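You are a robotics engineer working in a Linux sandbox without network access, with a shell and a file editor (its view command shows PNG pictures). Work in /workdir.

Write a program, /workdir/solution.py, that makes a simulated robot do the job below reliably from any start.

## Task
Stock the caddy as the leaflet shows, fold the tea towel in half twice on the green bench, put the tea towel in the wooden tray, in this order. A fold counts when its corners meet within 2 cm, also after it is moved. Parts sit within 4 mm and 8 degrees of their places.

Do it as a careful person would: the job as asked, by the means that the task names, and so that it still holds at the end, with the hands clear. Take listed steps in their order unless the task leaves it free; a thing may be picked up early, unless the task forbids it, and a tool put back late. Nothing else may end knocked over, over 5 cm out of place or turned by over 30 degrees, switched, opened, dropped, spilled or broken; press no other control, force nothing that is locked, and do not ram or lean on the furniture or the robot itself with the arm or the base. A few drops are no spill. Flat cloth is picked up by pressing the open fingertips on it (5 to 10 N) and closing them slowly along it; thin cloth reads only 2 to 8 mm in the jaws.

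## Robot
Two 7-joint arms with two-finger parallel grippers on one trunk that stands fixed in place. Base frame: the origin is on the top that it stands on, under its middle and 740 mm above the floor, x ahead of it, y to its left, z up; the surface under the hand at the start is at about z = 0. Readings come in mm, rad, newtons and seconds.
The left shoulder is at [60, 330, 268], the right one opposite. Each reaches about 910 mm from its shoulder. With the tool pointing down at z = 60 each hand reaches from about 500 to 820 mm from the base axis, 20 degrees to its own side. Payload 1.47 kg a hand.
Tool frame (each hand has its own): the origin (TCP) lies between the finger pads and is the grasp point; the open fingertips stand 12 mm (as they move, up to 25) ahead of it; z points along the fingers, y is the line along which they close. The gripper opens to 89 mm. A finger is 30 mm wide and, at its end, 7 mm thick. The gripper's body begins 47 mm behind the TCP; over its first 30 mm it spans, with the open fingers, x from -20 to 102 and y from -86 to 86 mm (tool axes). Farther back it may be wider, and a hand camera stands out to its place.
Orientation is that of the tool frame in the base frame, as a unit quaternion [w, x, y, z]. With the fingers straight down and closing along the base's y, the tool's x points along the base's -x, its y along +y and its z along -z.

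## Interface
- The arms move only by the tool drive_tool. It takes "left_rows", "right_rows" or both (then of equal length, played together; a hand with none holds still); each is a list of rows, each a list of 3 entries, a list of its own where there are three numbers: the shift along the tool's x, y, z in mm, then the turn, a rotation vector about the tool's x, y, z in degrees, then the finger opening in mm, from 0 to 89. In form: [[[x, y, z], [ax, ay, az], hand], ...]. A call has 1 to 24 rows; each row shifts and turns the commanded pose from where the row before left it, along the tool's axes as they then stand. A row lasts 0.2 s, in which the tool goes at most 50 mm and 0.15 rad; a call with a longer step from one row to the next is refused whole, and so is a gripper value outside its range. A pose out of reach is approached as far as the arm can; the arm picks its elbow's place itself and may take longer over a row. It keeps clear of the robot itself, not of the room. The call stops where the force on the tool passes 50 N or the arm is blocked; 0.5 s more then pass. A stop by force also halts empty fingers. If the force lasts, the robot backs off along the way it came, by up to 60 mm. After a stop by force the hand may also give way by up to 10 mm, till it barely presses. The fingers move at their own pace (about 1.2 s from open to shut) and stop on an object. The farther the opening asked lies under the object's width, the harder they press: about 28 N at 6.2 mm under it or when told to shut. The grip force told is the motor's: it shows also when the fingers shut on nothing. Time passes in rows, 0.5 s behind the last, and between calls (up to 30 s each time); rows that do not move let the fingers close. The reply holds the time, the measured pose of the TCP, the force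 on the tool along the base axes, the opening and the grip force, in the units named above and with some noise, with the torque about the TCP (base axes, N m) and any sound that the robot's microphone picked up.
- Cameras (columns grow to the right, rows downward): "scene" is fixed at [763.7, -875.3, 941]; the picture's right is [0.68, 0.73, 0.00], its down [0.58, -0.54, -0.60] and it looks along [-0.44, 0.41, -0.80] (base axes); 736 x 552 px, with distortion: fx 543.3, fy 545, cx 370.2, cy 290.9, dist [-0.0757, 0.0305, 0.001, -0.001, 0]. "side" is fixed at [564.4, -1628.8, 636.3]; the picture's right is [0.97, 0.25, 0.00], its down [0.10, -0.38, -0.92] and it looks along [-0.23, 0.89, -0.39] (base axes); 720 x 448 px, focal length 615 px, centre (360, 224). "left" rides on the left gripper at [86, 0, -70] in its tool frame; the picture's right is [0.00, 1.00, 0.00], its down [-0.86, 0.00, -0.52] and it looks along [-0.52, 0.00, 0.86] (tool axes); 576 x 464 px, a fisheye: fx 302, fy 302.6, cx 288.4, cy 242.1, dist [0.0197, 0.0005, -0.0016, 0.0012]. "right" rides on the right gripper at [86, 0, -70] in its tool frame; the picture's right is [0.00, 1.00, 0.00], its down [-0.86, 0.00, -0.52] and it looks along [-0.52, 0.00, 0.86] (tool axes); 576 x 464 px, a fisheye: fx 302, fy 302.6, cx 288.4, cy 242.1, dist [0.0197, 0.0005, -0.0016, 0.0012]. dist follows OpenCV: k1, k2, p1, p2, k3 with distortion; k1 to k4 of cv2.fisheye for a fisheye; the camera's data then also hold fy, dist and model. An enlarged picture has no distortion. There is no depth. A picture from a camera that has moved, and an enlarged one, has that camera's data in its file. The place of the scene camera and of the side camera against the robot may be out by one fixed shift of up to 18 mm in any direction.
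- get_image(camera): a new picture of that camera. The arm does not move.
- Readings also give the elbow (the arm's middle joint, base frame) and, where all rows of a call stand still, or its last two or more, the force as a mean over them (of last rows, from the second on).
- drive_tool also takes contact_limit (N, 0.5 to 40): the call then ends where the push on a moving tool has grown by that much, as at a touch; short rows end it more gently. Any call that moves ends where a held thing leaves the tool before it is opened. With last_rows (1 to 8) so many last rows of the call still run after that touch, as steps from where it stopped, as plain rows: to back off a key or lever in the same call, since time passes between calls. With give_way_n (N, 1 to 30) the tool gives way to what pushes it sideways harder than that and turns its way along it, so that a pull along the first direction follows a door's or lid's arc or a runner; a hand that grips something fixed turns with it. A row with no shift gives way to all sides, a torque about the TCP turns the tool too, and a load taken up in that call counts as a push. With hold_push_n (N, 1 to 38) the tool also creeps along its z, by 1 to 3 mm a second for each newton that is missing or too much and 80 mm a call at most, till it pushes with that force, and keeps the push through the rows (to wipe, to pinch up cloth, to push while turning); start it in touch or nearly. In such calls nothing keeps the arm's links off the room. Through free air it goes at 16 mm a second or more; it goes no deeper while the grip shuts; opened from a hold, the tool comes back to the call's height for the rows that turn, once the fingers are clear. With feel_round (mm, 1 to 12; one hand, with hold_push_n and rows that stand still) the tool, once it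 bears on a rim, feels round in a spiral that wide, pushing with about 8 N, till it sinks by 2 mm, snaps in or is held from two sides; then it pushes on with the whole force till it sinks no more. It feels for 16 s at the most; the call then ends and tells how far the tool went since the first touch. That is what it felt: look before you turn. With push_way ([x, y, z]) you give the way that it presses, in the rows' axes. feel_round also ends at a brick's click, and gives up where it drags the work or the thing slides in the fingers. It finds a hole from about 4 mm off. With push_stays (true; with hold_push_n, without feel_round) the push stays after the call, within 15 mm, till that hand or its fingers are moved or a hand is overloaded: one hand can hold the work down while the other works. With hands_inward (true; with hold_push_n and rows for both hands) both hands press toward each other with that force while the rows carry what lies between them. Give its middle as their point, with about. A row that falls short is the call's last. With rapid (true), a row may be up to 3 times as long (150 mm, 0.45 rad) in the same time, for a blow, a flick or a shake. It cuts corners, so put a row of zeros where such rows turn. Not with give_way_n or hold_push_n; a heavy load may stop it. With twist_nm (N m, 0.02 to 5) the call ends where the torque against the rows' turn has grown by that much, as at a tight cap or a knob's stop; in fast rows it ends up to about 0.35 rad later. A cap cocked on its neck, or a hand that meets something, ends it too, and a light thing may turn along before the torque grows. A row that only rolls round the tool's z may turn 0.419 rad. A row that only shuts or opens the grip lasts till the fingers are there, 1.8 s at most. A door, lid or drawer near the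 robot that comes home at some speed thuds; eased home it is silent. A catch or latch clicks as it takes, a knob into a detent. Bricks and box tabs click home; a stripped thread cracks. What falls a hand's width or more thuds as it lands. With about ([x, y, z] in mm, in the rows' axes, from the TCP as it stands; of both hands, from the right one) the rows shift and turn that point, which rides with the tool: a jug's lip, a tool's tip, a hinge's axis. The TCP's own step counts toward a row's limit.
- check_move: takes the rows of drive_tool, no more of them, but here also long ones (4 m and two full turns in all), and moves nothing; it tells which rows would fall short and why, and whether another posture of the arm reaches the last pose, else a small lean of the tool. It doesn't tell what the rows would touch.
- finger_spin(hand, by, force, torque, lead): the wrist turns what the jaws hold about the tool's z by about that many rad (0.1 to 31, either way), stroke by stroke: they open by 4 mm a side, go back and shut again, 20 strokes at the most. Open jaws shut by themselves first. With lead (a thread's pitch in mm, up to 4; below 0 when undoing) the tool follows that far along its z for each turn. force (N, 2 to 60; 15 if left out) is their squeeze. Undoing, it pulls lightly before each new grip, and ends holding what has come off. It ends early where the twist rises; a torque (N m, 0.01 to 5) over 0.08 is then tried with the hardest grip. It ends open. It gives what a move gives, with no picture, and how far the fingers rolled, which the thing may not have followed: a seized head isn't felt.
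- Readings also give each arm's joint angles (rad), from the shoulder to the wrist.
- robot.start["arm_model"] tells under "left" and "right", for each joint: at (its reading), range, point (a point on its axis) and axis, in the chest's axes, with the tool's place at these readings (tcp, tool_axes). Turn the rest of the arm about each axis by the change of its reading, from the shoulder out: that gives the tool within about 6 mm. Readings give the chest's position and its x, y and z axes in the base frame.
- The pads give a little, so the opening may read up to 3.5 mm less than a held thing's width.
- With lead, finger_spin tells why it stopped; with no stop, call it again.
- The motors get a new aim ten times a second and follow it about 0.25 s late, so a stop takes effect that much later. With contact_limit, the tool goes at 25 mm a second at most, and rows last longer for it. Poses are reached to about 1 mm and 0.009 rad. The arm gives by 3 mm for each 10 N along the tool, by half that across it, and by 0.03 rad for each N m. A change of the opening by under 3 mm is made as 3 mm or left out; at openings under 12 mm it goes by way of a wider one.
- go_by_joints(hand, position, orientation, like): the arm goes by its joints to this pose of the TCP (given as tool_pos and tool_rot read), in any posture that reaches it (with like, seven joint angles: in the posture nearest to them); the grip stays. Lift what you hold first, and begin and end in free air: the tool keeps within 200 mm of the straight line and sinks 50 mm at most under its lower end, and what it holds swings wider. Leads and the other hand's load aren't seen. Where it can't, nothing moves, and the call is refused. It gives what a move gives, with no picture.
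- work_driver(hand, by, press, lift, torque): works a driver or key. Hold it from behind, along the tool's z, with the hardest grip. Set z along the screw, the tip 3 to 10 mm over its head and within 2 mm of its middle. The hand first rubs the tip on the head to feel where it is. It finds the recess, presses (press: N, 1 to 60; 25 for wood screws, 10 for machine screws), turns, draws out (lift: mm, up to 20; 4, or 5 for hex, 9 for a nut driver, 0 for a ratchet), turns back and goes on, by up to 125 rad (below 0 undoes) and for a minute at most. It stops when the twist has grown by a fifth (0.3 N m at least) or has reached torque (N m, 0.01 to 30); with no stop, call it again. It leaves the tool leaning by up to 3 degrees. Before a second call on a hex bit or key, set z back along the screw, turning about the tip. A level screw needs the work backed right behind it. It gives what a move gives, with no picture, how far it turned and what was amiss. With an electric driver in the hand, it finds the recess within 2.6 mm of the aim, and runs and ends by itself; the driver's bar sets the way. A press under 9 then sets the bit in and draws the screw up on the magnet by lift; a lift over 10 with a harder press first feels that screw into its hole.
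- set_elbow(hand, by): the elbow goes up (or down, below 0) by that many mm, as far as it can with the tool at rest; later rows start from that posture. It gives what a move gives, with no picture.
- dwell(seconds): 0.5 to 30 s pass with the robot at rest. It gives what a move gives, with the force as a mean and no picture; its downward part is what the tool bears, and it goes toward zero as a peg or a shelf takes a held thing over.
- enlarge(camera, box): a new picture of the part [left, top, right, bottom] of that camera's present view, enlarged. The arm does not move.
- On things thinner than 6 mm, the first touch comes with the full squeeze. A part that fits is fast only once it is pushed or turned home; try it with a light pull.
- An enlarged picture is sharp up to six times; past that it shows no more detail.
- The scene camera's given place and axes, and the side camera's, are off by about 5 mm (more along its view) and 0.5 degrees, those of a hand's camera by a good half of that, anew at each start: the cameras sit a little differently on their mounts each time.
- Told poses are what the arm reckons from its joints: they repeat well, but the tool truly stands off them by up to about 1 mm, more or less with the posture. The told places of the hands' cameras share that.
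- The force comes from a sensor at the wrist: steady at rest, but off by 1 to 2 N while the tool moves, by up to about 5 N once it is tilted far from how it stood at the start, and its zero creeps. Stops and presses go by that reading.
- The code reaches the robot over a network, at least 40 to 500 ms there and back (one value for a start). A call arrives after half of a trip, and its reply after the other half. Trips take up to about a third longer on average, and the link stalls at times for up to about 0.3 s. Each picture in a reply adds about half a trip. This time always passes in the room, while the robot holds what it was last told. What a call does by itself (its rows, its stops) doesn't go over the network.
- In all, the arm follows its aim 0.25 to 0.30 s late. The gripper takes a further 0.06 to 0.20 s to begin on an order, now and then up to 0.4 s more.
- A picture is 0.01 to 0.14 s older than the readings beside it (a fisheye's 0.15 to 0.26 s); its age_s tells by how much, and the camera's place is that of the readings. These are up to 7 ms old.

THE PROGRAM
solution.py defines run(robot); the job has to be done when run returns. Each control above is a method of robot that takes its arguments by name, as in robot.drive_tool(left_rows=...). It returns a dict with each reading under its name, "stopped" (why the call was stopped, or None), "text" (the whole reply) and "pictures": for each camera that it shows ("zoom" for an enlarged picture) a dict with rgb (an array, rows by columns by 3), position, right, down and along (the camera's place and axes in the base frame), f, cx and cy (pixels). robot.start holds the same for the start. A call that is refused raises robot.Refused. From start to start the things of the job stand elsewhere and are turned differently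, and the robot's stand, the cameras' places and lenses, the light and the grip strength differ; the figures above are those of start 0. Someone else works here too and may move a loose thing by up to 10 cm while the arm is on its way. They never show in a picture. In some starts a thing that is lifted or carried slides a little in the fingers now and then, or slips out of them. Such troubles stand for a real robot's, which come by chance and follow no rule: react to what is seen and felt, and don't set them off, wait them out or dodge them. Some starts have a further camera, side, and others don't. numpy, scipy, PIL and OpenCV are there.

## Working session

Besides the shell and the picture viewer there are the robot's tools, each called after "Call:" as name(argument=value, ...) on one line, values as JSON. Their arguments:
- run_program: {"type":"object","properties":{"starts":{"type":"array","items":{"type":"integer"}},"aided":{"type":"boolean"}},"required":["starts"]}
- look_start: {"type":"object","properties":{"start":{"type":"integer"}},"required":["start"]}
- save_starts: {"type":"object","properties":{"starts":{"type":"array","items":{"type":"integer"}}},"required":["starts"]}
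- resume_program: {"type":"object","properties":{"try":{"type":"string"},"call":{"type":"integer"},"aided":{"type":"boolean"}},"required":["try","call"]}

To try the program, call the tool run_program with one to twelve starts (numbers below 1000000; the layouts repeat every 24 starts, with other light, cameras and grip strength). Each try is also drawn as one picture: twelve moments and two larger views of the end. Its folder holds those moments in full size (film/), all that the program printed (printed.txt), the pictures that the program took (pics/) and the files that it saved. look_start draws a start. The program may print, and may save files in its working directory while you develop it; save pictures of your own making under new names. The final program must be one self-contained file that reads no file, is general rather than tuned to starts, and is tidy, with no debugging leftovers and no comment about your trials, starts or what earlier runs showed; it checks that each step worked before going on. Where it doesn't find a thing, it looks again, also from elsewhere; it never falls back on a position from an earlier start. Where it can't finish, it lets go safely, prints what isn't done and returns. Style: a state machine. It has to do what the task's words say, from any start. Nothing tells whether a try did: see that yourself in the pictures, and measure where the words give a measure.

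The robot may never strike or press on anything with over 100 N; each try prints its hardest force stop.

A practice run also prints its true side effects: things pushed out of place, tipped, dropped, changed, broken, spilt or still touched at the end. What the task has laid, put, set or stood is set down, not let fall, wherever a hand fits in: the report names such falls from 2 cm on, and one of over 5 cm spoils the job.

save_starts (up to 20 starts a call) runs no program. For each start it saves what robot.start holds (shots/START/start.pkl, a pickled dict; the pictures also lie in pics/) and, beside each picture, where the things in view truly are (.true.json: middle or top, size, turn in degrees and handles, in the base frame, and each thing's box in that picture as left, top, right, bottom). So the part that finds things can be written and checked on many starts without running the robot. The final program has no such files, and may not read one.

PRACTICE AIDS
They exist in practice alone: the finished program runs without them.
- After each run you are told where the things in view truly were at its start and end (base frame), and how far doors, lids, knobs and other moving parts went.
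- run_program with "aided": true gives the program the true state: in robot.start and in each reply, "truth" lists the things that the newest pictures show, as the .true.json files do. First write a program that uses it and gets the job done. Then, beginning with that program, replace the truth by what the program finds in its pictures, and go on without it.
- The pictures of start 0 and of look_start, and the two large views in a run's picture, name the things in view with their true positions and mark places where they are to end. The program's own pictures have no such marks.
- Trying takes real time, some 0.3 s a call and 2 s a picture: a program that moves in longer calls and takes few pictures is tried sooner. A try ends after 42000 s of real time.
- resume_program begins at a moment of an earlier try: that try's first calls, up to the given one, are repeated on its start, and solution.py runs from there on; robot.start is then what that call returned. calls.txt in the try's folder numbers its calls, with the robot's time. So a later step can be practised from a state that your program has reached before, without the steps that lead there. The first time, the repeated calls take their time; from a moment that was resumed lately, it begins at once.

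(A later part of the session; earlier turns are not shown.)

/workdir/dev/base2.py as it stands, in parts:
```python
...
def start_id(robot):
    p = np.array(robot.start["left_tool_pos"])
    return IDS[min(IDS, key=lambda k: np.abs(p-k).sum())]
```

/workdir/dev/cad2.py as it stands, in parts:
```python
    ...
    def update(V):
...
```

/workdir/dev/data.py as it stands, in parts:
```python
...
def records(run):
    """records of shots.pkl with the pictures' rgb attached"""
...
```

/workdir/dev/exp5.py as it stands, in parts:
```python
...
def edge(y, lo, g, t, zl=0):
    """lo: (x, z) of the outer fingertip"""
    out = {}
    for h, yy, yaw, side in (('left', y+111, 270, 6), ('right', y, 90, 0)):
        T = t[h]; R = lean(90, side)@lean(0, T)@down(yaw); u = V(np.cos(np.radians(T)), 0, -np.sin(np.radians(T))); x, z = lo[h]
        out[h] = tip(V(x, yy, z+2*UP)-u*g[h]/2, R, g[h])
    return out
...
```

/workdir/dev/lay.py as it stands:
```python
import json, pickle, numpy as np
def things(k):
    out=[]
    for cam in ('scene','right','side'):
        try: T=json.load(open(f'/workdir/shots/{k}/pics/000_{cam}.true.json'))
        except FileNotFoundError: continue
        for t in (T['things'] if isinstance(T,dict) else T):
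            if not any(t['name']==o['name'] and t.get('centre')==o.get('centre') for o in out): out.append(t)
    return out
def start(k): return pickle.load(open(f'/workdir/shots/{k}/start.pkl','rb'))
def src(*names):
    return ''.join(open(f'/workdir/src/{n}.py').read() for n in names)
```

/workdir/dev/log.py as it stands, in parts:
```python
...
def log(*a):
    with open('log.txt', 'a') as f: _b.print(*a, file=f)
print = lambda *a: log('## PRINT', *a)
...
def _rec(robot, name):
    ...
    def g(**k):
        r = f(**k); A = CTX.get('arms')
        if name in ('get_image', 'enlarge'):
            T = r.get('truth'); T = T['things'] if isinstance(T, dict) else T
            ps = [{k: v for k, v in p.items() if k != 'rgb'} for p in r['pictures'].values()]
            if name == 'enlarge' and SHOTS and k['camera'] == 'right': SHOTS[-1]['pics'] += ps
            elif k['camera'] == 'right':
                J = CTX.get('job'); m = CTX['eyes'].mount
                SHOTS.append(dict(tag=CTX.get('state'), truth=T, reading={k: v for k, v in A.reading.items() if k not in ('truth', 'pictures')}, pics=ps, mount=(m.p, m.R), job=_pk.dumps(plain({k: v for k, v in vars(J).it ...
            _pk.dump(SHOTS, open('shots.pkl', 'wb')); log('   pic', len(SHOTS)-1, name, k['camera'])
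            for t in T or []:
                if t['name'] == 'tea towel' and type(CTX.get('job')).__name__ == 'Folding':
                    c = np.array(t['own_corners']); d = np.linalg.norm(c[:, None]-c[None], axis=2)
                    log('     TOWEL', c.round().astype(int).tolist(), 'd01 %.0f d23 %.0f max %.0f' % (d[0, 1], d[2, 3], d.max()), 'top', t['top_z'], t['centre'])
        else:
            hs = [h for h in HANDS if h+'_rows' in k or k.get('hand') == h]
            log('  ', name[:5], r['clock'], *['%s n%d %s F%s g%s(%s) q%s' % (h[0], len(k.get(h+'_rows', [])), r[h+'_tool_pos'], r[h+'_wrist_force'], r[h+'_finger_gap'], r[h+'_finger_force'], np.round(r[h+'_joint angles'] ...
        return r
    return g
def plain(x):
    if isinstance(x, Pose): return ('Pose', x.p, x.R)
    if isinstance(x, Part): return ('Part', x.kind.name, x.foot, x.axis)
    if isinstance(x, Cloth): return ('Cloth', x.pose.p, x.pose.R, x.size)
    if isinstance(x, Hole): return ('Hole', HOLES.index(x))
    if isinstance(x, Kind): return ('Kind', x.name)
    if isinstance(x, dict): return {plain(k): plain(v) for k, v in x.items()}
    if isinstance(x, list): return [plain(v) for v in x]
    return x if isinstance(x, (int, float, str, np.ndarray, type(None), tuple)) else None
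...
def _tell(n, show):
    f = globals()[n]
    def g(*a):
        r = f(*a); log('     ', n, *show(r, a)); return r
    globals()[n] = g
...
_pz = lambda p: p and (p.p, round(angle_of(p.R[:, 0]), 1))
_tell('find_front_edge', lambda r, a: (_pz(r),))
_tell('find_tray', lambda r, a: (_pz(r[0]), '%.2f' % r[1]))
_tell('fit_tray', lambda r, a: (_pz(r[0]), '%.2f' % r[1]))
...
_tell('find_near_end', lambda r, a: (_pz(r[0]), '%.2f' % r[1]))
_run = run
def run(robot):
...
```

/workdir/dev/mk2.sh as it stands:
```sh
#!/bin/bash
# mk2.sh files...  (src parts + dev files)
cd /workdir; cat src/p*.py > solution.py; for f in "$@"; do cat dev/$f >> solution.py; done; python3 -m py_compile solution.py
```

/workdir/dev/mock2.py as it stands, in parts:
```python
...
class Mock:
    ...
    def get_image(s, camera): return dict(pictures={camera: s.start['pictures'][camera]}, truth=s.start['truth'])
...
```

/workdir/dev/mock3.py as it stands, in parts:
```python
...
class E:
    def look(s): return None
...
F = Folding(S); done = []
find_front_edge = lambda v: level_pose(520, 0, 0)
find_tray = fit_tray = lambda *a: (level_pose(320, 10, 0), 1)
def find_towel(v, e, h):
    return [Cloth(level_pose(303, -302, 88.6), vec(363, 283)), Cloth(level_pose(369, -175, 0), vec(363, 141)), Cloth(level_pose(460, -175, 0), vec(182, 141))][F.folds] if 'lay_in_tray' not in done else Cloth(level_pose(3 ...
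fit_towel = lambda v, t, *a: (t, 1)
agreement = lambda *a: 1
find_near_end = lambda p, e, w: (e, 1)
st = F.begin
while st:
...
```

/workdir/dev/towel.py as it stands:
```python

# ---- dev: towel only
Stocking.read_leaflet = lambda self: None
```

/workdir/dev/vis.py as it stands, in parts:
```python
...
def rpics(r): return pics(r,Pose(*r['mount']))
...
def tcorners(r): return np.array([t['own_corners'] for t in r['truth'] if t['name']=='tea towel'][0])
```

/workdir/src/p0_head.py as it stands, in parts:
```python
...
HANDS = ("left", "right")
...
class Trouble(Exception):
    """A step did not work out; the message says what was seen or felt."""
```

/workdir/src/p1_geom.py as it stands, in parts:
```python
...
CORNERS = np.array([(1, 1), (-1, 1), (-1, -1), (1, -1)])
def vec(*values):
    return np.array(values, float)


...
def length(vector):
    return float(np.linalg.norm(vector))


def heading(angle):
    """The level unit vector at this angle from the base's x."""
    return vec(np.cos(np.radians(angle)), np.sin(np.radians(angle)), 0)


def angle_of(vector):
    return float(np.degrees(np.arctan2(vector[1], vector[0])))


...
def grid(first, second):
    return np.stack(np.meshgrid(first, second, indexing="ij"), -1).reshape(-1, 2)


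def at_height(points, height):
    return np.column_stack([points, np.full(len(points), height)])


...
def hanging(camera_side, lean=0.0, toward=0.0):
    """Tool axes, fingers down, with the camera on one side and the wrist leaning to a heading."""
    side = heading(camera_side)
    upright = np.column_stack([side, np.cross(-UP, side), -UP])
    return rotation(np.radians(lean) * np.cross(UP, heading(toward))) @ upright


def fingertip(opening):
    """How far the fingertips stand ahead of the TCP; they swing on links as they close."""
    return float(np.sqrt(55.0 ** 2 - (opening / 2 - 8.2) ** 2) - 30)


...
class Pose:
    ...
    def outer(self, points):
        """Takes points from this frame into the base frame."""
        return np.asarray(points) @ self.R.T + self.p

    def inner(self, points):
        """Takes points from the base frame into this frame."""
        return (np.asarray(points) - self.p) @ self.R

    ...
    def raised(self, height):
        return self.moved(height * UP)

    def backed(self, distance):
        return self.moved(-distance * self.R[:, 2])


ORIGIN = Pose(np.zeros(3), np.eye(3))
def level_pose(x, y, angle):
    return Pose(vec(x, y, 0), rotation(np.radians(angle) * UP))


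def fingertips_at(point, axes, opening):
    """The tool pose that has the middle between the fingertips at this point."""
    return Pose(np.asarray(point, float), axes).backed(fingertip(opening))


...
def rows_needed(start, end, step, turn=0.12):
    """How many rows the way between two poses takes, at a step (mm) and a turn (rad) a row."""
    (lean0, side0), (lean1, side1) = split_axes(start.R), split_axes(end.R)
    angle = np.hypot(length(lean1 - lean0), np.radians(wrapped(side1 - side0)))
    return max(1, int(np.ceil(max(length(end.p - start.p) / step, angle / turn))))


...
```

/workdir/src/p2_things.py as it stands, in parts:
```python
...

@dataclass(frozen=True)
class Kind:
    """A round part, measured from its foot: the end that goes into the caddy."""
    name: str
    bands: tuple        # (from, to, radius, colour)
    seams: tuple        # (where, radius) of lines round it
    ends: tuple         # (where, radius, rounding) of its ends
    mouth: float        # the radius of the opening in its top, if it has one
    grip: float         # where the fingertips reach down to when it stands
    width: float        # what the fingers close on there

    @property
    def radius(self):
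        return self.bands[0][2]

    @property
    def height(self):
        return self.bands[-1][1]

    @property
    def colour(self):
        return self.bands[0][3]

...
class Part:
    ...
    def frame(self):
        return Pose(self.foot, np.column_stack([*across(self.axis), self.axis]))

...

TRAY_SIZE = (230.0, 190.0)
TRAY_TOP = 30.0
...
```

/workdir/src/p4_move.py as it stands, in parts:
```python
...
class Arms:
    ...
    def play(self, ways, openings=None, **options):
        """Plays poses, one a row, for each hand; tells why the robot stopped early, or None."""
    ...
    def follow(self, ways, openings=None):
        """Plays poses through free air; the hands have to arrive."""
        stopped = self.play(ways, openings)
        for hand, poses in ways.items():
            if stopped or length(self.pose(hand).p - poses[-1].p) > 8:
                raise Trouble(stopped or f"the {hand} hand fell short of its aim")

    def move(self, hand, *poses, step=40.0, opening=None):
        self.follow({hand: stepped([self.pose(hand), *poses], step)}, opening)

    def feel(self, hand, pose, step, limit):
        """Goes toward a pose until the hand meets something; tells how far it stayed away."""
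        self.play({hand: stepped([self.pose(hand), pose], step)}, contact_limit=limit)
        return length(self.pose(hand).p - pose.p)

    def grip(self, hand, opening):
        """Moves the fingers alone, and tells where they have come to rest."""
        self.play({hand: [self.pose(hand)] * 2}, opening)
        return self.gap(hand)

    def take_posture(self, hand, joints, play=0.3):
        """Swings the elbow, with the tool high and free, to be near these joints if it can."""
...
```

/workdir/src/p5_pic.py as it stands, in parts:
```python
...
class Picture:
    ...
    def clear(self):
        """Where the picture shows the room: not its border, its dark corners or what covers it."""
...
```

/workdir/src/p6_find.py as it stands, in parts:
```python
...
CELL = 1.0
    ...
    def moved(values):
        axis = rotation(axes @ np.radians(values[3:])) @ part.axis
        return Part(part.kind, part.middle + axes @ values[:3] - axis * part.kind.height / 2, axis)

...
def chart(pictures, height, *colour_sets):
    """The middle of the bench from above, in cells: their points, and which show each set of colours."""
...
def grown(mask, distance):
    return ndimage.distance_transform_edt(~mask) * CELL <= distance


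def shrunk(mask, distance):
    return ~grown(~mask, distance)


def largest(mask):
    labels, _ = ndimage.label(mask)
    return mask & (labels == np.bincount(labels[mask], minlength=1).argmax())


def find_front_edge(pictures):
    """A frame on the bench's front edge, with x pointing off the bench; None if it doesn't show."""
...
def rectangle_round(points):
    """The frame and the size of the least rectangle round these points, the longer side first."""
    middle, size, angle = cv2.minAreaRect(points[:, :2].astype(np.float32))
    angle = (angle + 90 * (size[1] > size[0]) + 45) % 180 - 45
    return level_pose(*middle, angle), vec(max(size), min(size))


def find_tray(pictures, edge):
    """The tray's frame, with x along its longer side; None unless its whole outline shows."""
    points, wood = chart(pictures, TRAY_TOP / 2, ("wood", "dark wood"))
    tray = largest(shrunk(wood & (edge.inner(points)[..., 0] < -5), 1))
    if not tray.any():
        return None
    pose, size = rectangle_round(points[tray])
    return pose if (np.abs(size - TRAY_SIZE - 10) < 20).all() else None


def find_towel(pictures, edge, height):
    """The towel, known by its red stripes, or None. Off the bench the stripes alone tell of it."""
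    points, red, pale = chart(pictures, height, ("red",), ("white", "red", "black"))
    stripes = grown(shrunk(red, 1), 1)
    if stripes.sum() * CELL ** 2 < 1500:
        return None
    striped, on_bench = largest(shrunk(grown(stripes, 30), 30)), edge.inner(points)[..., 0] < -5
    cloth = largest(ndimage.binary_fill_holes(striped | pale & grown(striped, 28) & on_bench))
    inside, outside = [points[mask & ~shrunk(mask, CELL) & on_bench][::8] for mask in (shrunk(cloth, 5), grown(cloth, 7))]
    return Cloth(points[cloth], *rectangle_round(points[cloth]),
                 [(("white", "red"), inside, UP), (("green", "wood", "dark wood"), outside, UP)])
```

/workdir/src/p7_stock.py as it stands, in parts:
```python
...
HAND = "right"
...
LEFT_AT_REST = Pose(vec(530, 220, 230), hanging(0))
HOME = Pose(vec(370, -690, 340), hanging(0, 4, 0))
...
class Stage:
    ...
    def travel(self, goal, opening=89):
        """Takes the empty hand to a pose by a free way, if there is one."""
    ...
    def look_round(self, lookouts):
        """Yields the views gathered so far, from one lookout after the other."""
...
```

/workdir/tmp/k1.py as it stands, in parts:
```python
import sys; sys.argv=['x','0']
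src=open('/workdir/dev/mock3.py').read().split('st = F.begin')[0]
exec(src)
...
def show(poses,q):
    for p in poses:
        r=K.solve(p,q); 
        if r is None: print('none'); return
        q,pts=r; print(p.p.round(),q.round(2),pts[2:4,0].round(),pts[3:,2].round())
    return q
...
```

View /workdir/tmp/a.png

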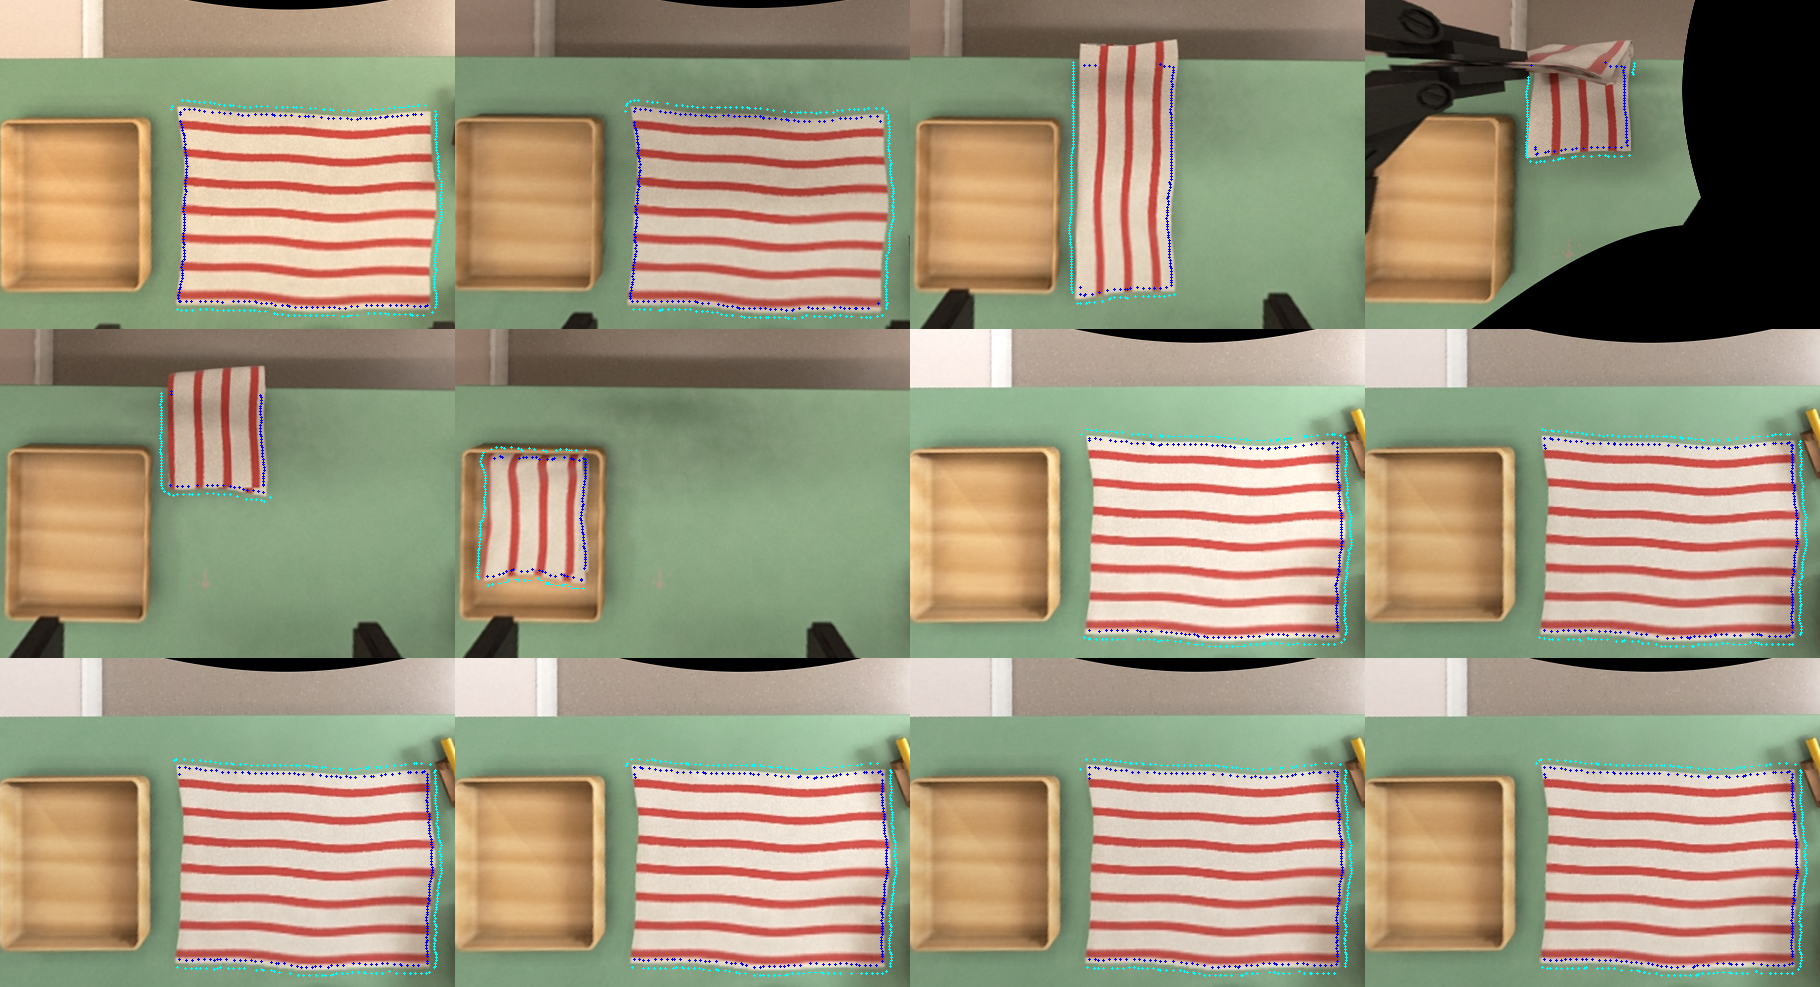

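```bash
cd /workdir && python3 - <<'EOF'
s=open('src/p2_things.py').read()
a=s.index('@dataclass(frozen=True)\nclass Cloth'); b=s.index('TRAY_SIZE =')
s=s[:a]+'''@dataclass(frozen=True)
class Cloth:
    """The towel as it is seen to lie, open or folded: its points, and the rectangle round them."""
    points: np.ndarray
    pose: Pose
    size: np.ndarray

    def farthest(self, frame, x, y):
        """Its outermost point in a direction; both are given in a frame."""
        points = frame.inner(self.points)
        return points[(points @ (x, y, 0)).argmax()]

    @property
    def corners(self):
        return np.array([self.farthest(self.pose, *corner)[:2] for corner in CORNERS])

    def middle_at(self, x):
        """Its middle line's point at this distance along it."""
        return self.points[np.abs(self.pose.inner(self.points)[:, 0] - x) < 20].mean(0)


'''+s[b:]
open('src/p2_things.py','w').write(s)

s=open('src/p6_find.py').read()
a=s.index('def find_tray')
s=s[:a]+'''def find_tray(pictures, edge):
    """The tray's frame, with x along its longer side; None unless all its sides show."""
    points, wood = chart(pictures, 0.75 * TRAY_TOP, ("wood", "dark wood"))
    wood = shrunk(wood & (edge.inner(points)[..., 0] < -5), 1)
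    if not wood.any():
        return None
    pose, size = rectangle_round(points[wood & largest(grown(wood, 4))])
    return pose if (np.abs(size - TRAY_SIZE - 5) < 18).all() else None


def find_towel(pictures, edge, height):
    """The towel, known by its red stripes; off the bench they alone tell of it."""
    points, red, pale = chart(pictures, height, ("red",), ("white", "red", "black"))
    stripes = grown(shrunk(red, 1), 1)
    if stripes.sum() * CELL ** 2 < 1000:
        return None
    striped, on_bench = largest(shrunk(grown(stripes, 30), 30)), edge.inner(points)[..., 0] < -5
    cloth = points[largest(ndimage.binary_fill_holes(striped | pale & grown(striped, 28) & on_bench))]
    return Cloth(cloth, *rectangle_round(cloth))
'''
open('src/p6_find.py','w').write(s)
EOF
cat > tmp/v24.py <<'EOF'
exec(open('/workdir/dev/vis.py').read())
ims=[]
for run in sorted(glob.glob(sys.argv[1])):
  R=records(run); print(run); last=None; e=None
  for i,r in enumerate(R):
    if r['tag'] not in ('look_over','fold_back','lay_in_tray','pinch','pull_out','lift_out'): continue
    V=rpics(r)[:1]; t=time.time(); tc=tcorners(r)
    if r['tag']=='look_over': e=find_front_edge(V)
    print(' ',i,r['tag'],end=' ')
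    if r['tag'] in ('look_over','lay_in_tray'):
        tr=find_tray(V,e); print('edge',e.p[0].round(1),'tray',tr and (tr.p[:2],round(angle_of(tr.R[:,0]),1)),end=' ')
    if r['tag']!='lay_in_tray':
        tw=find_towel(V,e,3)
        print(tw.pose.p[:2],round(angle_of(tw.pose.R[:,0]),1),tw.size.round(),[tw.farthest(ORIGIN,*d)[:2].astype(int).tolist() for d in ((1,-.5),(.3,-1),(-1,-1),(1,0))],end=' ')
        if tw.size[1]>250 and r['tag']=='look_over': print(tw.middle_at(-135),tw.middle_at(135),end='')
        print('\n        true',tc.astype(int).tolist(),end=' ')
    print('%.1fs'%(time.time()-t))
EOF
python3 tmp/v24.py 'runs/021_start[19]*'
```

```text
runs/021_start1
  3 look_over edge 517.8 tray (array([317.5,   7.5]), 0.0) [ 300.82 -306.82] 89.0 [375. 290.] [[443, -483], [441, -485], [157, -482], [449, -138]] [ 298.9  -441.87    3.  ] [ 304.69 -171.84    3.  ]
        true [[449, -121, 1], [166, -119, 1], [157, -482, 1], [441, -484, 1]] 0.5s
  4 pinch [ 298. -389.] 0.0 [286. 208.] [[441, -483], [439, -484], [158, -482], [441, -483]] 
        true [[449, -121, 1], [166, -119, 1], [157, -482, 1], [441, -484, 1]] 0.3s
runs/021_start11
  3 look_over edge 518.9 tray (array([320.25,  11.05]), -0.7) [ 298.84 -302.76] 88.2 [375. 291.] [[437, -482], [437, -482], [155, -478], [450, -128]] [ 295.73 -437.8     3.  ] [ 304.73 -167.81    3.  ]
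        true [[449, -121, 1], [166, -119, 1], [157, -482, 1], [440, -485, 1]] 0.4s
  4 pinch [ 296.65 -385.53] -0.6 [285. 219.] [[437, -488], [436, -489], [155, -480], [440, -299]] 
        true [[449, -121, 1], [166, -119, 1], [157, -482, 1], [440, -485, 1]] 0.3s
  5 look_over edge 517.8 tray (array([319.98,  10.13]), -0.6) [ 357.42 -178.66] -0.5 [370. 146.] [[542, -230], [510, -252], [185, -246], [542, -230]] 
        true [[548, -251, -9], [542, -248, -8], [194, -247, 1], [189, -249, 3]] 0.4s
  6 pull_out [ 348.98 -173.65] -0.5 [395. 148.] [[546, -232], [510, -249], [173, -245], [546, -232]] 
        true [[548, -251, -9], [542, -248, -8], [194, -247, 1], [189, -249, 3]] 0.2s
  7 fold_back [ 458.62 -176.99] 2.2 [162. 146.] [[542, -238], [541, -239], [385, -249], [542, -238]] 
        true [[470, -249, 145], [474, -244, 136], [385, -244, 1], [387, -250, 3]] 0.2s
  8 look_over edge 518.5 tray (array([320.36,   8.68]), -0.8) [ 453.01 -178.52] 1.4 [187. 147.] [[547, -237], [544, -239], [363, -251], [548, -235]] 
        true [[365, -249, 1], [378, -247, 5], [384, -245, 1], [385, -250, 2]] 0.4s
  9 lift_out [ 451.17 -172.49] 2.1 [198. 149.] [[552, -236], [551, -237], [363, -247], [552, -236]] 
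        true [[365, -249, 1], [378, -247, 5], [384, -245, 1], [385, -250, 2]] 0.2s
  10 lay_in_tray edge 518.5 tray (array([317.54,   9.83]), -0.4) 0.2s
  11 lay_in_tray edge 518.5 tray (array([318.1 ,   9.35]), -1.1) 0.2s
  12 look_over edge 518.4 tray None [330.32  12.6 ] -1.8 [185. 154.] [[420, -58], [414, -61], [236, -53], [423, 48]] 
        true [[240, -58, 6], [257, -50, 11], [252, -52, 6], [259, -62, 8]] 0.4s
runs/021_start9
  3 look_over edge 517.6 tray (array([317.5,   9. ]), 0.0) [ 299.02 -304.4 ] 88.7 [375. 292.] [[440, -483], [440, -483], [158, -481], [449, -128]] [ 297.68 -439.47    3.  ] [ 304.42 -169.43    3.  ]
        true [[449, -121, 1], [166, -119, 1], [157, -482, 1], [440, -485, 1]] 0.4s
  4 pinch [ 297. -387.] 0.0 [286. 210.] [[440, -484], [439, -485], [158, -482], [440, -484]] 
        true [[449, -121, 1], [166, -119, 1], [157, -482, 1], [440, -485, 1]] 0.2s
  5 look_over edge 518.5 tray (array([319. ,  10.5]), 0.0) [ 362.01 -178.69] -0.2 [360. 144.] [[542, -228], [513, -251], [195, -247], [542, -228]] 
        true [[545, -253, -20], [542, -249, -19], [194, -214, 1], [195, -249, 1]] 0.4s
  6 pull_out [ 361.52 -176.97] -0.2 [373. 145.] [[548, -234], [513, -250], [197, -248], [548, -234]] 
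        true [[545, -253, -20], [542, -249, -19], [194, -214, 1], [195, -249, 1]] 0.2s
  7 fold_back [ 472.65 -173.56] 2.4 [196. 143.] [[545, -231], [544, -232], [385, -248], [568, -107]] 
        true [[473, -253, 147], [478, -247, 133], [384, -213, 1], [386, -249, 1]] 0.2s
  8 look_over edge 518.8 tray (array([319.54,  10.  ]), 0.5) [ 451.1  -176.96] 0.6 [192. 147.] [[547, -231], [513, -243], [358, -250], [547, -231]] 
        true [[357, -251, 1], [374, -250, 4], [384, -214, 1], [385, -249, 1]] 0.4s
  9 lift_out [ 444.3  -168.74] 7.7 [195. 162.] [[548, -229], [513, -241], [357, -248], [548, -229]] 
        true [[357, -251, 1], [374, -250, 4], [384, -214, 1], [385, -249, 1]] 0.2s
  10 lay_in_tray edge 518.8 tray (array([319.5,  13. ]), 0.0) 0.2s
  11 lay_in_tray edge 518.8 tray (array([320.52,  13.13]), 0.4) 0.2s
  12 look_over edge 518.3 tray (array([318.64,  10.46]), 0.3) [310.45  16.82] 2.9 [193. 153.] [[402, -48], [402, -48], [218, -63], [409, -24]] 
        true [[222, -64, 6], [233, -64, 9], [255, -8, 6], [244, -59, 6]] 0.4s
```

```bash
cd /workdir && cat > src/p8_fold.py <<'EOF'

# ---------------------------------------------------------------------------- folding the towel

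ELBOW_UP_JOINTS = (-0.9, 0.0, 0.1, 1.7, -0.1, 1.5, -0.8)
PINCH_JOINTS = (0.42, -0.6, -0.8, 2.78, -0.55, 0.93, -1.48)     # the elbow is clear of the wall
TOWEL_LOOKOUTS = [Pose(vec(x, y, 330), hanging(0)) for x, y in ((400, -280), (440, -170), (400, -420), (420, 0))]
PINCH_OPENING = 50.0
PINCH_BIAS = 1.5            # off the middle line, since the upper layer takes the inner bend
OVERHANG = 27.0             # of an end over the bench's edge, so that a finger gets under it
BITE = 22.0                 # how much of such an end the fingers take
INSETS = {"strip": 70.0, "packet": 70.0}
SCOOP_LEAN = 42.0
CLOTH_GAPS = (0.9, 10.0)    # what the shut jaws read with cloth in them

# The two hands swing the hanging towel through a quarter turn along this bow, on which both arms
# reach: x, y and angle of the line between their fingertips, and each wrist's lean.
BOW = ((430, -275, -16, 0, 0), (470, -230, -34, 4, 0), (480, -185, -52, 10, 8), (455, -150, -70, 16, 18),
       (395, -170, -86, 22, 26))
# Then they lay it down on a curve that keeps it taut, so that no edge is tucked under: how far
# they have yet to go and how high they are, as shares of the towel's half, and each wrist's lean.
LAYING = ((1.06, 1.03, 22, 28), (0.9, 0.88, 22, 28), (0.72, 0.8, 22, 27), (0.55, 0.71, 21, 25), (0.35, 0.56, 20, 22),
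          (0.2, 0.41, 18, 20), (0.09, 0.25, 17, 18), (0, 0.085, 16, 16))


def pair(station, span, opening):
    """Both tools' poses at a station: (x, y, angle, left lean, right lean, z) of their fingertips."""
    x, y, angle, *leans, z = station
    return {hand: fingertips_at(vec(x, y, z) + sign * span / 2 * heading(angle + 90),
                                hanging(angle + 90, lean, angle + 180), opening)
            for hand, sign, lean in zip(HANDS, (1, -1), leans)}


def scoop(frame, x, z, lean, opening=0.0):
    """The tool pose, closing along a frame's x, that has the outer fingertip at this x and z."""
    axes = frame.R @ hanging(-90, lean, 0)
    return fingertips_at(frame.outer(vec(x, 0, z)) + opening / 2 * axes[:, 1], axes, opening)


class Folding(Stage):
    """The first fold is draped from both hands so that one end of the strip juts over the bench's
    edge. There one hand can take all layers between its fingers, for the second fold and again
    for the way into the tray."""

    def __init__(self, stocking):
        super().__init__(stocking.arms, stocking.eyes, stocking.kinematics)
        self.fixtures = stocking.obstacles()
        self.edge = self.tray = self.towel = self.open_size = self.station = None
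        self.line = None        # a frame on the bench's edge; the hand works along its x
        self.folds, self.bite = 0, BITE

    def obstacles(self):
        return self.fixtures

    @property
    def span(self):
        """How far apart the two hands pinch."""
        return 0.745 * self.open_size[0]

    def count_folds(self, towel):
        """How often a towel of this outline is folded, corner on corner; None if it is none such."""
        for folds, shares in enumerate(((1, 1), (1, 0.5), (0.5, 0.5))):
            excess = towel.size - self.open_size * shares
            if -25 < excess.min() and excess.max() < 25:
                return folds
        return None

    def is_in_tray(self, towel):
        return (np.abs(self.tray.inner(towel.points)[:, :2]) < vec(*TRAY_SIZE) / 2 + 3).all()

    def look_at_towel(self):
        towel = find_towel([self.eyes.look()], self.edge, 2)
        if towel is None:
            raise Trouble("the towel is no longer to be seen")
        return towel

    def check_hold(self, *hands):
        for hand in hands:
            if not CLOTH_GAPS[0] < self.arms.gap(hand) < CLOTH_GAPS[1]:
                raise Trouble(f"the towel is not in the {hand} hand's fingers")

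    def move_both(self, stations, step, opening=0.0):
        ways = {hand: [] for hand in HANDS}
        for start, end in zip([self.station, *stations], stations):
            first, last = pair(start, self.span, opening), pair(end, self.span, opening)
            count = max(rows_needed(first[hand], last[hand], step, 0.08) for hand in HANDS)
            for station in np.linspace(start, end, count + 1)[1:]:
                for hand, pose in pair(station, self.span, opening).items():
                    ways[hand].append(pose)
        self.station = stations[-1]
        self.arms.follow(ways)

    def grip_overhang(self, inset, opening):
        """Gets one finger under the end that juts over the bench's edge, and shuts the fingers."""
        towel = self.towel
        point, along = towel.pose.outer(vec(0, inset - towel.size[1] / 2, 0)), towel.pose.R[:, 0]
        self.line = line = Pose(point - along * self.edge.inner(point)[0] / (along @ self.edge.R[:, 0]), towel.pose.R)
        corner = towel.farthest(line, 1, -0.5)
        if not 12 < corner[0] < 60:
            raise Trouble("the towel's end does not jut over the bench's edge as it has to")
        if not self.travel(scoop(line, corner[0] + 16, 110, 10, opening), opening):
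            raise Trouble("there is no way to the towel's end")
        self.arms.move(HAND, scoop(line, corner[0] + 16, 50, SCOOP_LEAN, opening), step=30)
        jut, aside, _ = self.look_at_towel().farthest(line, 1, -0.5)
        if length((jut, aside) - corner[:2]) > 25:
            raise Trouble("the towel is no longer where it was seen")
        self.arms.move(HAND, scoop(line, jut + 6, -22, SCOOP_LEAN, opening), step=25)
        x = max(jut - BITE - 3, 6)
        short = self.arms.feel(HAND, scoop(line, x, -23, SCOOP_LEAN, opening), 5, 6)
        x += short + 4 if short > 2.5 else 0
        self.arms.move(HAND, *[scoop(line, x, z, SCOOP_LEAN, opening) for z in (-20, 12)], step=7)
        openings = np.r_[np.linspace(opening, 0, 8)[1:], 0, 0, 0]
        self.arms.follow({HAND: [scoop(line, x, 12, SCOOP_LEAN, gap) for gap in openings]}, openings)
        self.check_hold(HAND)
        self.bite = jut - x

    def slip_off(self, opening, aside):
        """Opens the fingers a little and draws them off the cloth along their length."""
        here = self.arms.pose(HAND)
        self.arms.follow({HAND: [here] * 3}, np.linspace(0, opening, 4)[1:])
        self.arms.move(HAND, here.backed(45).moved(aside), step=10)
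        self.arms.move(HAND, self.arms.pose(HAND).raised(70))

    # ---- states

    def begin(self):
        if self.travel(HOME):
            self.arms.take_posture(HAND, ELBOW_UP_JOINTS)
        return self.look_over

    def look_over(self):
        """Sees how far the towel has come, and goes on from there."""
        lookouts, problem = TOWEL_LOOKOUTS[min(self.folds, 1):], "there is no way to a lookout"
        for views in self.look_round(lookouts):
            self.edge = find_front_edge(views) or self.edge
            self.tray = self.edge and find_tray(views, self.edge) or self.tray
            self.towel = self.tray and find_towel(views, self.edge, 2 + 2 * self.folds)
            if not self.towel or len(self.towel.points) * CELL ** 2 < 0.8 * self.towel.size.prod():
                problem = "the towel is not seen to lie flat" if self.tray else "the tray is not to be seen"
                continue
            if self.open_size is None:
                self.open_size = 2 * (self.towel.corners * CORNERS).mean(0)
            if self.count_folds(self.towel) is None:
                problem = "the towel's corners do not meet"
                continue
            self.folds = self.count_folds(self.towel)
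            return (self.pinch, self.pull_out, None if self.is_in_tray(self.towel) else self.lift_out)[self.folds]
        raise Trouble(problem)

    def pinch(self):
        """Pinches the open towel up with both hands, on the line of the first fold."""
        towel = self.towel
        right, left = towel.middle_at(-self.span / 2), towel.middle_at(self.span / 2)
        angle = angle_of(left - right) - 90

        def station(z):
            return vec(*((left + right) / 2 + PINCH_BIAS * heading(angle))[:2], angle, 0, 0, z)

        self.station = station(110) + (35, 0, 0, 0, 0, 0)
        high = pair(self.station, self.span, PINCH_OPENING)
        if not self.travel(high[HAND], PINCH_OPENING):
            raise Trouble("there is no way to the towel")
        self.arms.take_posture(HAND, PINCH_JOINTS, 0.1)
        self.arms.move("left", high["left"].moved(vec(80, 60, 70)), high["left"], opening=PINCH_OPENING)
        seen = self.look_at_towel()
        if max(length(seen.farthest(towel.pose, -1, y) - towel.farthest(towel.pose, -1, y)) for y in (-1, 1)) > 15:
            raise Trouble("the towel is no longer where it was seen")
        self.move_both([station(40), station(10)], 30, PINCH_OPENING)
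        self.move_both([station(1)], 5, PINCH_OPENING)
        openings = np.r_[[PINCH_OPENING] * 2, np.linspace(PINCH_OPENING, 0, 9), 0, 0, 0, 0]
        self.arms.play({hand: [self.arms.pose(hand).backed(fingertip(gap) - fingertip(PINCH_OPENING))
                               for gap in openings] for hand in HANDS}, openings, hold_push_n=8)
        self.arms.follow({hand: [self.arms.pose(hand).raised(height) for height in (7, 14)] for hand in HANDS})
        self.check_hold(*HANDS)
        self.station = station(14)
        return self.drape

    def drape(self):
        """Lifts the towel till its halves hang together, and lays them down beside the tray."""
        half = self.open_size[1] / 2
        y = min(self.tray.outer(at_height(CORNERS * TRAY_SIZE / 2, 0))[:, 1].min() - 36, -120)
        x = self.edge.outer(vec(OVERHANG + 2 - self.open_size[0] / 2, y - half / 2, 0))[0]
        turn = angle_of(self.edge.R[:, 0]) - 90
        lift = [self.station + (8, 0, 0, 0, 0, 41), vec(*(self.station[:3] + BOW[0][:3]) / 2, 0, 0, half - 28)]
        laying = [vec(x, y - way * half, turn, *leans, height * half) for way, height, *leans in LAYING]
        self.move_both(lift + [vec(*point, half + 4) for point in BOW] + laying[:1], 22)
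        self.check_hold(*HANDS)
        self.move_both(laying[1:], 12)
        openings = (8, 16, 24)
        self.arms.follow({hand: [pair(self.station, self.span, gap)[hand] for gap in openings] for hand in HANDS},
                         openings)
        self.move_both([self.station + (0, 18, 0, 0, 0, 58), self.station + (60, 10, 0, -8, -8, 98)], 35, 24)
        self.arms.move("left", LEFT_AT_REST)
        self.folds = 1
        return self.look_over

    def pull_out(self):
        """Takes the strip's far end and draws it out, till the second fold will jut out in turn."""
        self.grip_overhang(INSETS["strip"], 72)
        strip = self.open_size[0]
        near = OVERHANG + 10 - strip / 2
        far = near + strip - self.bite - 47
        self.arms.move(HAND, *[scoop(self.line, *point) for point in (
            (38, 35, 30), (far - 50, 75, 14), (far - 8, 98, 5), (far, 98, 5))], step=16)
        self.arms.move(HAND, *[scoop(self.line, near + share * strip, height * strip, lean) for share, height, lean in (
            (0.68, 0.365, 0), (0.49, 0.415, -6), (0.31, 0.345, -10))], step=18)
        self.check_hold(HAND)
        return self.fold_back

    def fold_back(self):
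        """Lays the corners that are held on the other two."""
        x, y, _ = self.look_at_towel().farthest(self.line, -1, -1) + (0, INSETS["strip"], 0)
        if np.hypot(x - OVERHANG + self.open_size[0] / 2, y) > 60:
            raise Trouble("the towel's other end is not where it should be")
        end = Pose(self.line.outer(vec(x + self.bite - 3, y, 0)), self.line.R)
        self.arms.move(HAND, *[scoop(end, out, z, -15) for out, z in ((48, 75), (10, 30), (0, 12))], step=12)
        self.slip_off(16, -8 * end.R[:, 0])
        self.folds = 2
        return self.look_over

    def lift_out(self):
        """Takes the folded towel by its fold, and lifts it till it hangs."""
        self.grip_overhang(INSETS["packet"], 82)
        packet = self.open_size[0] / 2
        self.arms.move(HAND, *[scoop(self.line, *point) for point in (
            (-3, 55, 30), (-50, 0.7 * packet, 15), (-100, packet + 3, 5), (-130, packet + 23, 0))], step=20)
        return self.lay_in_tray

    def lay_in_tray(self):
        packet, aside = self.open_size[0] / 2, vec(0, INSETS["packet"] - self.towel.size[1] / 2, 0)
        line = self.tray.moved(self.tray.R @ aside)
        self.arms.move(HAND, scoop(line, -20, packet + 23, 8), scoop(line, -88, packet + 18, 12), step=20)
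        self.check_hold(HAND)
        tray = find_tray([self.eyes.look()], self.edge)
        if tray is None:
            raise Trouble("the tray is no longer to be seen")
        if length(tray.p - self.tray.p) > 10:
            self.tray = tray
            return self.lay_in_tray
        self.arms.move(HAND, *[scoop(line, *point) for point in (
            (-108, packet - 7, 14), (-38, 0.63 * packet, 22), (38, 57, SCOOP_LEAN), (62, 42, SCOOP_LEAN))], step=12)
        self.slip_off(22, 5 * line.R[:, 0])
        return self.look_over

    def recover(self):
        """Lowers what is still held onto the bench, lets go of it and gets the hands clear."""
        shut = [hand for hand in HANDS if self.arms.gap(hand) < CLOTH_GAPS[1]]
        for hand in shut:
            here = self.arms.pose(hand)
            inward = min(0.0, -20 - self.edge.inner(here.p)[0]) * self.edge.R[:, 0]
            if here.p[2] > 70:
                self.arms.move(hand, here.moved(inward), step=20)
                self.arms.feel(hand, here.moved(inward).raised(50 - here.p[2]), 5, 6)
            self.arms.grip(hand, 30)
        for hand in HANDS:
            here = self.arms.pose(hand)
            if here.p[2] < 120:
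                self.arms.move(hand, here.backed(45), here.backed(45).raised(100), step=20)
        self.arms.move("left", LEFT_AT_REST)
        here = self.arms.pose(HAND)
        self.arms.move(HAND, here.moved(vec(max(0.0, 450 - here.p[0]), 0, max(0.0, 200 - here.p[2]))))
        return self.begin
EOF
python3 - <<'EOF'
s=open('/workdir/dev/mock3.py').read()
a=s.index('find_front_edge = lambda'); b=s.index('st = F.begin')
s=s[:a]+'''find_front_edge = lambda v: level_pose(520, 0, 0)
find_tray = lambda *a: level_pose(320, 10, 0)
def cloth(x, y, a, l, w):
    p = level_pose(x, y, a).outer(at_height(grid(np.arange(-l/2, l/2), np.arange(-w/2, w/2)), 0)); return Cloth(p, *rectangle_round(p))
def find_towel(v, e, h):
    if done[-1] == 'fold_back': return cloth(460, -178, 0, 160, 141)
    return [cloth(303, -302, 88.6, 363, 283), cloth(364, -178, 0, 363, 141), cloth(460, -178, 0, 182, 141)][F.folds] if 'lay_in_tray' not in done else cloth(320, 10, 0, 182, 141)
'''+s[b:]
open('/workdir/dev/mock3.py','w').write(s)
s=open('/workdir/dev/log.py').read()
a=s.index("_tell('find_tray'"); b=s.index('_run = run')
s=s[:a]+'''_tell('find_tray', lambda r, a: (_pz(r),))
_tell('find_towel', lambda r, a: r and (_pz(r.pose), r.size.round(), [r.farthest(ORIGIN, *d)[:2].astype(int).tolist() for d in ((1, -.5), (-1, -1))]) or (None,))
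'''+s[b:]
s=s.replace("if isinstance(x, Cloth): return ('Cloth', x.pose.p, x.pose.R, x.size)","if isinstance(x, Cloth): return None")
a=s.index("            for t in T or []:"); b=s.index("        else:\n            hs")
s=s[:a]+"            towel(r)\n"+s[b:]
s=s.replace("""        return r
    return g
def plain""","""            towel(r)
        return r
    return g
def towel(r):
    T = r.get('truth'); T = T['things'] if isinstance(T, dict) else T
    for t in T or []:
        if t['name'] == 'tea towel' and type(CTX.get('job')).__name__ == 'Folding' and t['own_corners'] != CTX.get('corners'):
            CTX['corners'] = t['own_corners']; c = np.array(t['own_corners']); d = np.linalg.norm(c[:, None]-c[None], axis=2)
            log('     TOWEL', CTX['state'], c.round().astype(int).tolist(), 'd01 %.0f d23 %.0f max %.0f' % (d[0, 1], d[2, 3], d.max()), 'top', t['top_z'], t['centre'])
def plain""")
open('/workdir/dev/log.py','w').write(s)
EOF
python3 dev/mock3.py 0 v 2>&1 | sed -n '9,32p;$p'
```

```text
look_over 16
   6 right 15 [ 400. -280.  330.] [-0.6  -0.57  0.56  2.18  0.29  1.46 -0.15] slack 0.97(j4) ex -69 ey -239 jump 0.08 
pinch 20
   7 right 15 [ 337. -437.  132.] [-0.39 -0.46  0.03  2.78  0.02  0.83 -1.93] slack 0.38(j4) ex -86 ey -242 jump 0.12 
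   joints [ 0.4  -0.64 -0.79  2.75 -0.55  0.95 -1.49]
   8 left 17 [ 343. -168.  132.] [ 1.15  0.44 -0.11  1.75  0.06  0.96  2.56] slack 0.49(j7) ex 69 ey 323 jump 0.18 
   9 left 4 [ 308. -168.   32.] [ 1.19  0.56 -0.08  1.88  0.07  0.71  2.61] slack 0.44(j7) ex 110 ey 212 jump 0.06 
   9 right 4 [ 302. -437.   32.] [ 0.42 -0.36 -1.02  2.94 -0.68  0.49 -1.5 ] slack 0.22(j4) ex -97 ey -371 jump 0.19 
   10 left 2 [ 308. -168.   23.] [ 1.19  0.58 -0.08  1.88  0.07  0.69  2.61] slack 0.45(j7) ex 119 ey 184 jump 0.01 
   10 right 2 [ 302. -437.   23.] [ 0.46 -0.3  -1.06  2.94 -0.66  0.43 -1.51] slack 0.22(j4) ex -24 ey -367 jump 0.03 
   11 left 15 [ 308. -168.   25.] [ 1.19  0.57 -0.08  1.88  0.07  0.69  2.61] slack 0.45(j7) ex 119 ey 183 jump 0.00 
   11 right 15 [ 302. -437.   25.] [ 0.45 -0.31 -1.05  2.94 -0.67  0.45 -1.51] slack 0.22(j4) ex -21 ey -367 jump 0.01 
   12 left 2 [ 308. -168.   39.] [ 1.19  0.54 -0.09  1.88  0.07  0.72  2.61] slack 0.45(j7) ex 116 ey 189 jump 0.01 
   12 right 2 [ 302. -437.   39.] [ 0.4  -0.4  -1.    2.93 -0.69  0.54 -1.49] slack 0.22(j4) ex -45 ey -371 jump 0.05 
drape 35
   13 left 19 [ 569. -105.  169.] [ 0.73  0.64 -0.04  1.35  0.04  1.02  1.48] slack 0.45(j7) ex 111 ey 213 jump 0.08 
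   13 right 19 [ 380. -297.  169.] [ 0.51 -0.51 -0.36  2.68 -0.31  0.92 -0.42] slack 0.25(j4) ex -93 ey -310 jump 0.12 
   14 left 18 [ 503. -261.  168.] [0.72 0.81 0.24 1.16 0.1  0.89 0.81] slack 1.21(j4) ex 192 ey 250 jump 0.09 
   14 right 18 [ 233. -259.  167.] [ 0.57 -0.72  0.22  2.83 -0.22  1.35  0.8 ] slack 0.33(j4) ex -101 ey -117 jump 0.13 
   15 left 21 [ 503. -114.   35.] [0.54 0.68 0.23 1.75 0.13 0.54 0.6 ] slack 1.26(j4) ex 207 ey 237 jump 0.05 
   15 right 21 [ 233. -114.   35.] [ 0.59 -0.06  0.4   2.73 -0.2   0.71  1.15] slack 0.33(j4) ex -94 ey -113 jump 0.04 
   16 left 3 [ 503. -114.   36.] [0.54 0.68 0.23 1.75 0.13 0.54 0.6 ] slack 1.38(j2) ex 217 ey 235 jump 0.00 
   16 right 3 [ 233. -114.   36.] [ 0.59 -0.06  0.4   2.73 -0.2   0.71  1.15] slack 0.43(j4) ex 46 ey -113 jump 0.00 
   17 left 5 [ 563. -108.  135.] [0.58 0.7  0.15 1.35 0.01 1.01 0.68] slack 1.36(j4) ex 190 ey 258 jump 0.17 
   45 right 15 [ 440. -170.  330.] [ 0.82 -0.24 -0.37  1.99 -0.09  1.38  0.48] slack 1.17(j4) ex 11 ey -31 jump 0.11 
```

```bash
cd /workdir && grep -A3 '^IDS' dev/base2.py | head -4 > dev/ids.py && cat > dev/var.py <<'EOF'

# ---- dev: variants
SLACK = ((0.89, 1.03, 22, 28), (0.85, 0.86, 22, 28), (0.41, 0.5, 20, 22), (0, 0.085, 16, 16))
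_hold = Folding.check_hold
def _check(self, *h):
    self.eyes.robot.get_image(camera='scene'); return _hold(self, *h)
Folding.check_hold = _check
_run0 = run
def run(robot):
    k = start_id(robot); v = {}
    if k % 3 == 2: v['LAYING'] = SLACK
    if k % 3 == 1: v['PINCH_BIAS'] = -1.0
    v['INSETS'] = {'strip': (70., 48.)[k//3 % 2], 'packet': (70., 48.)[k//6 % 2]}
    globals().update(v); log('## variant', v); _run0(robot)
EOF
dev/mk2.sh towel.py ids.py var.py log.py
```

```text
(no output)
```

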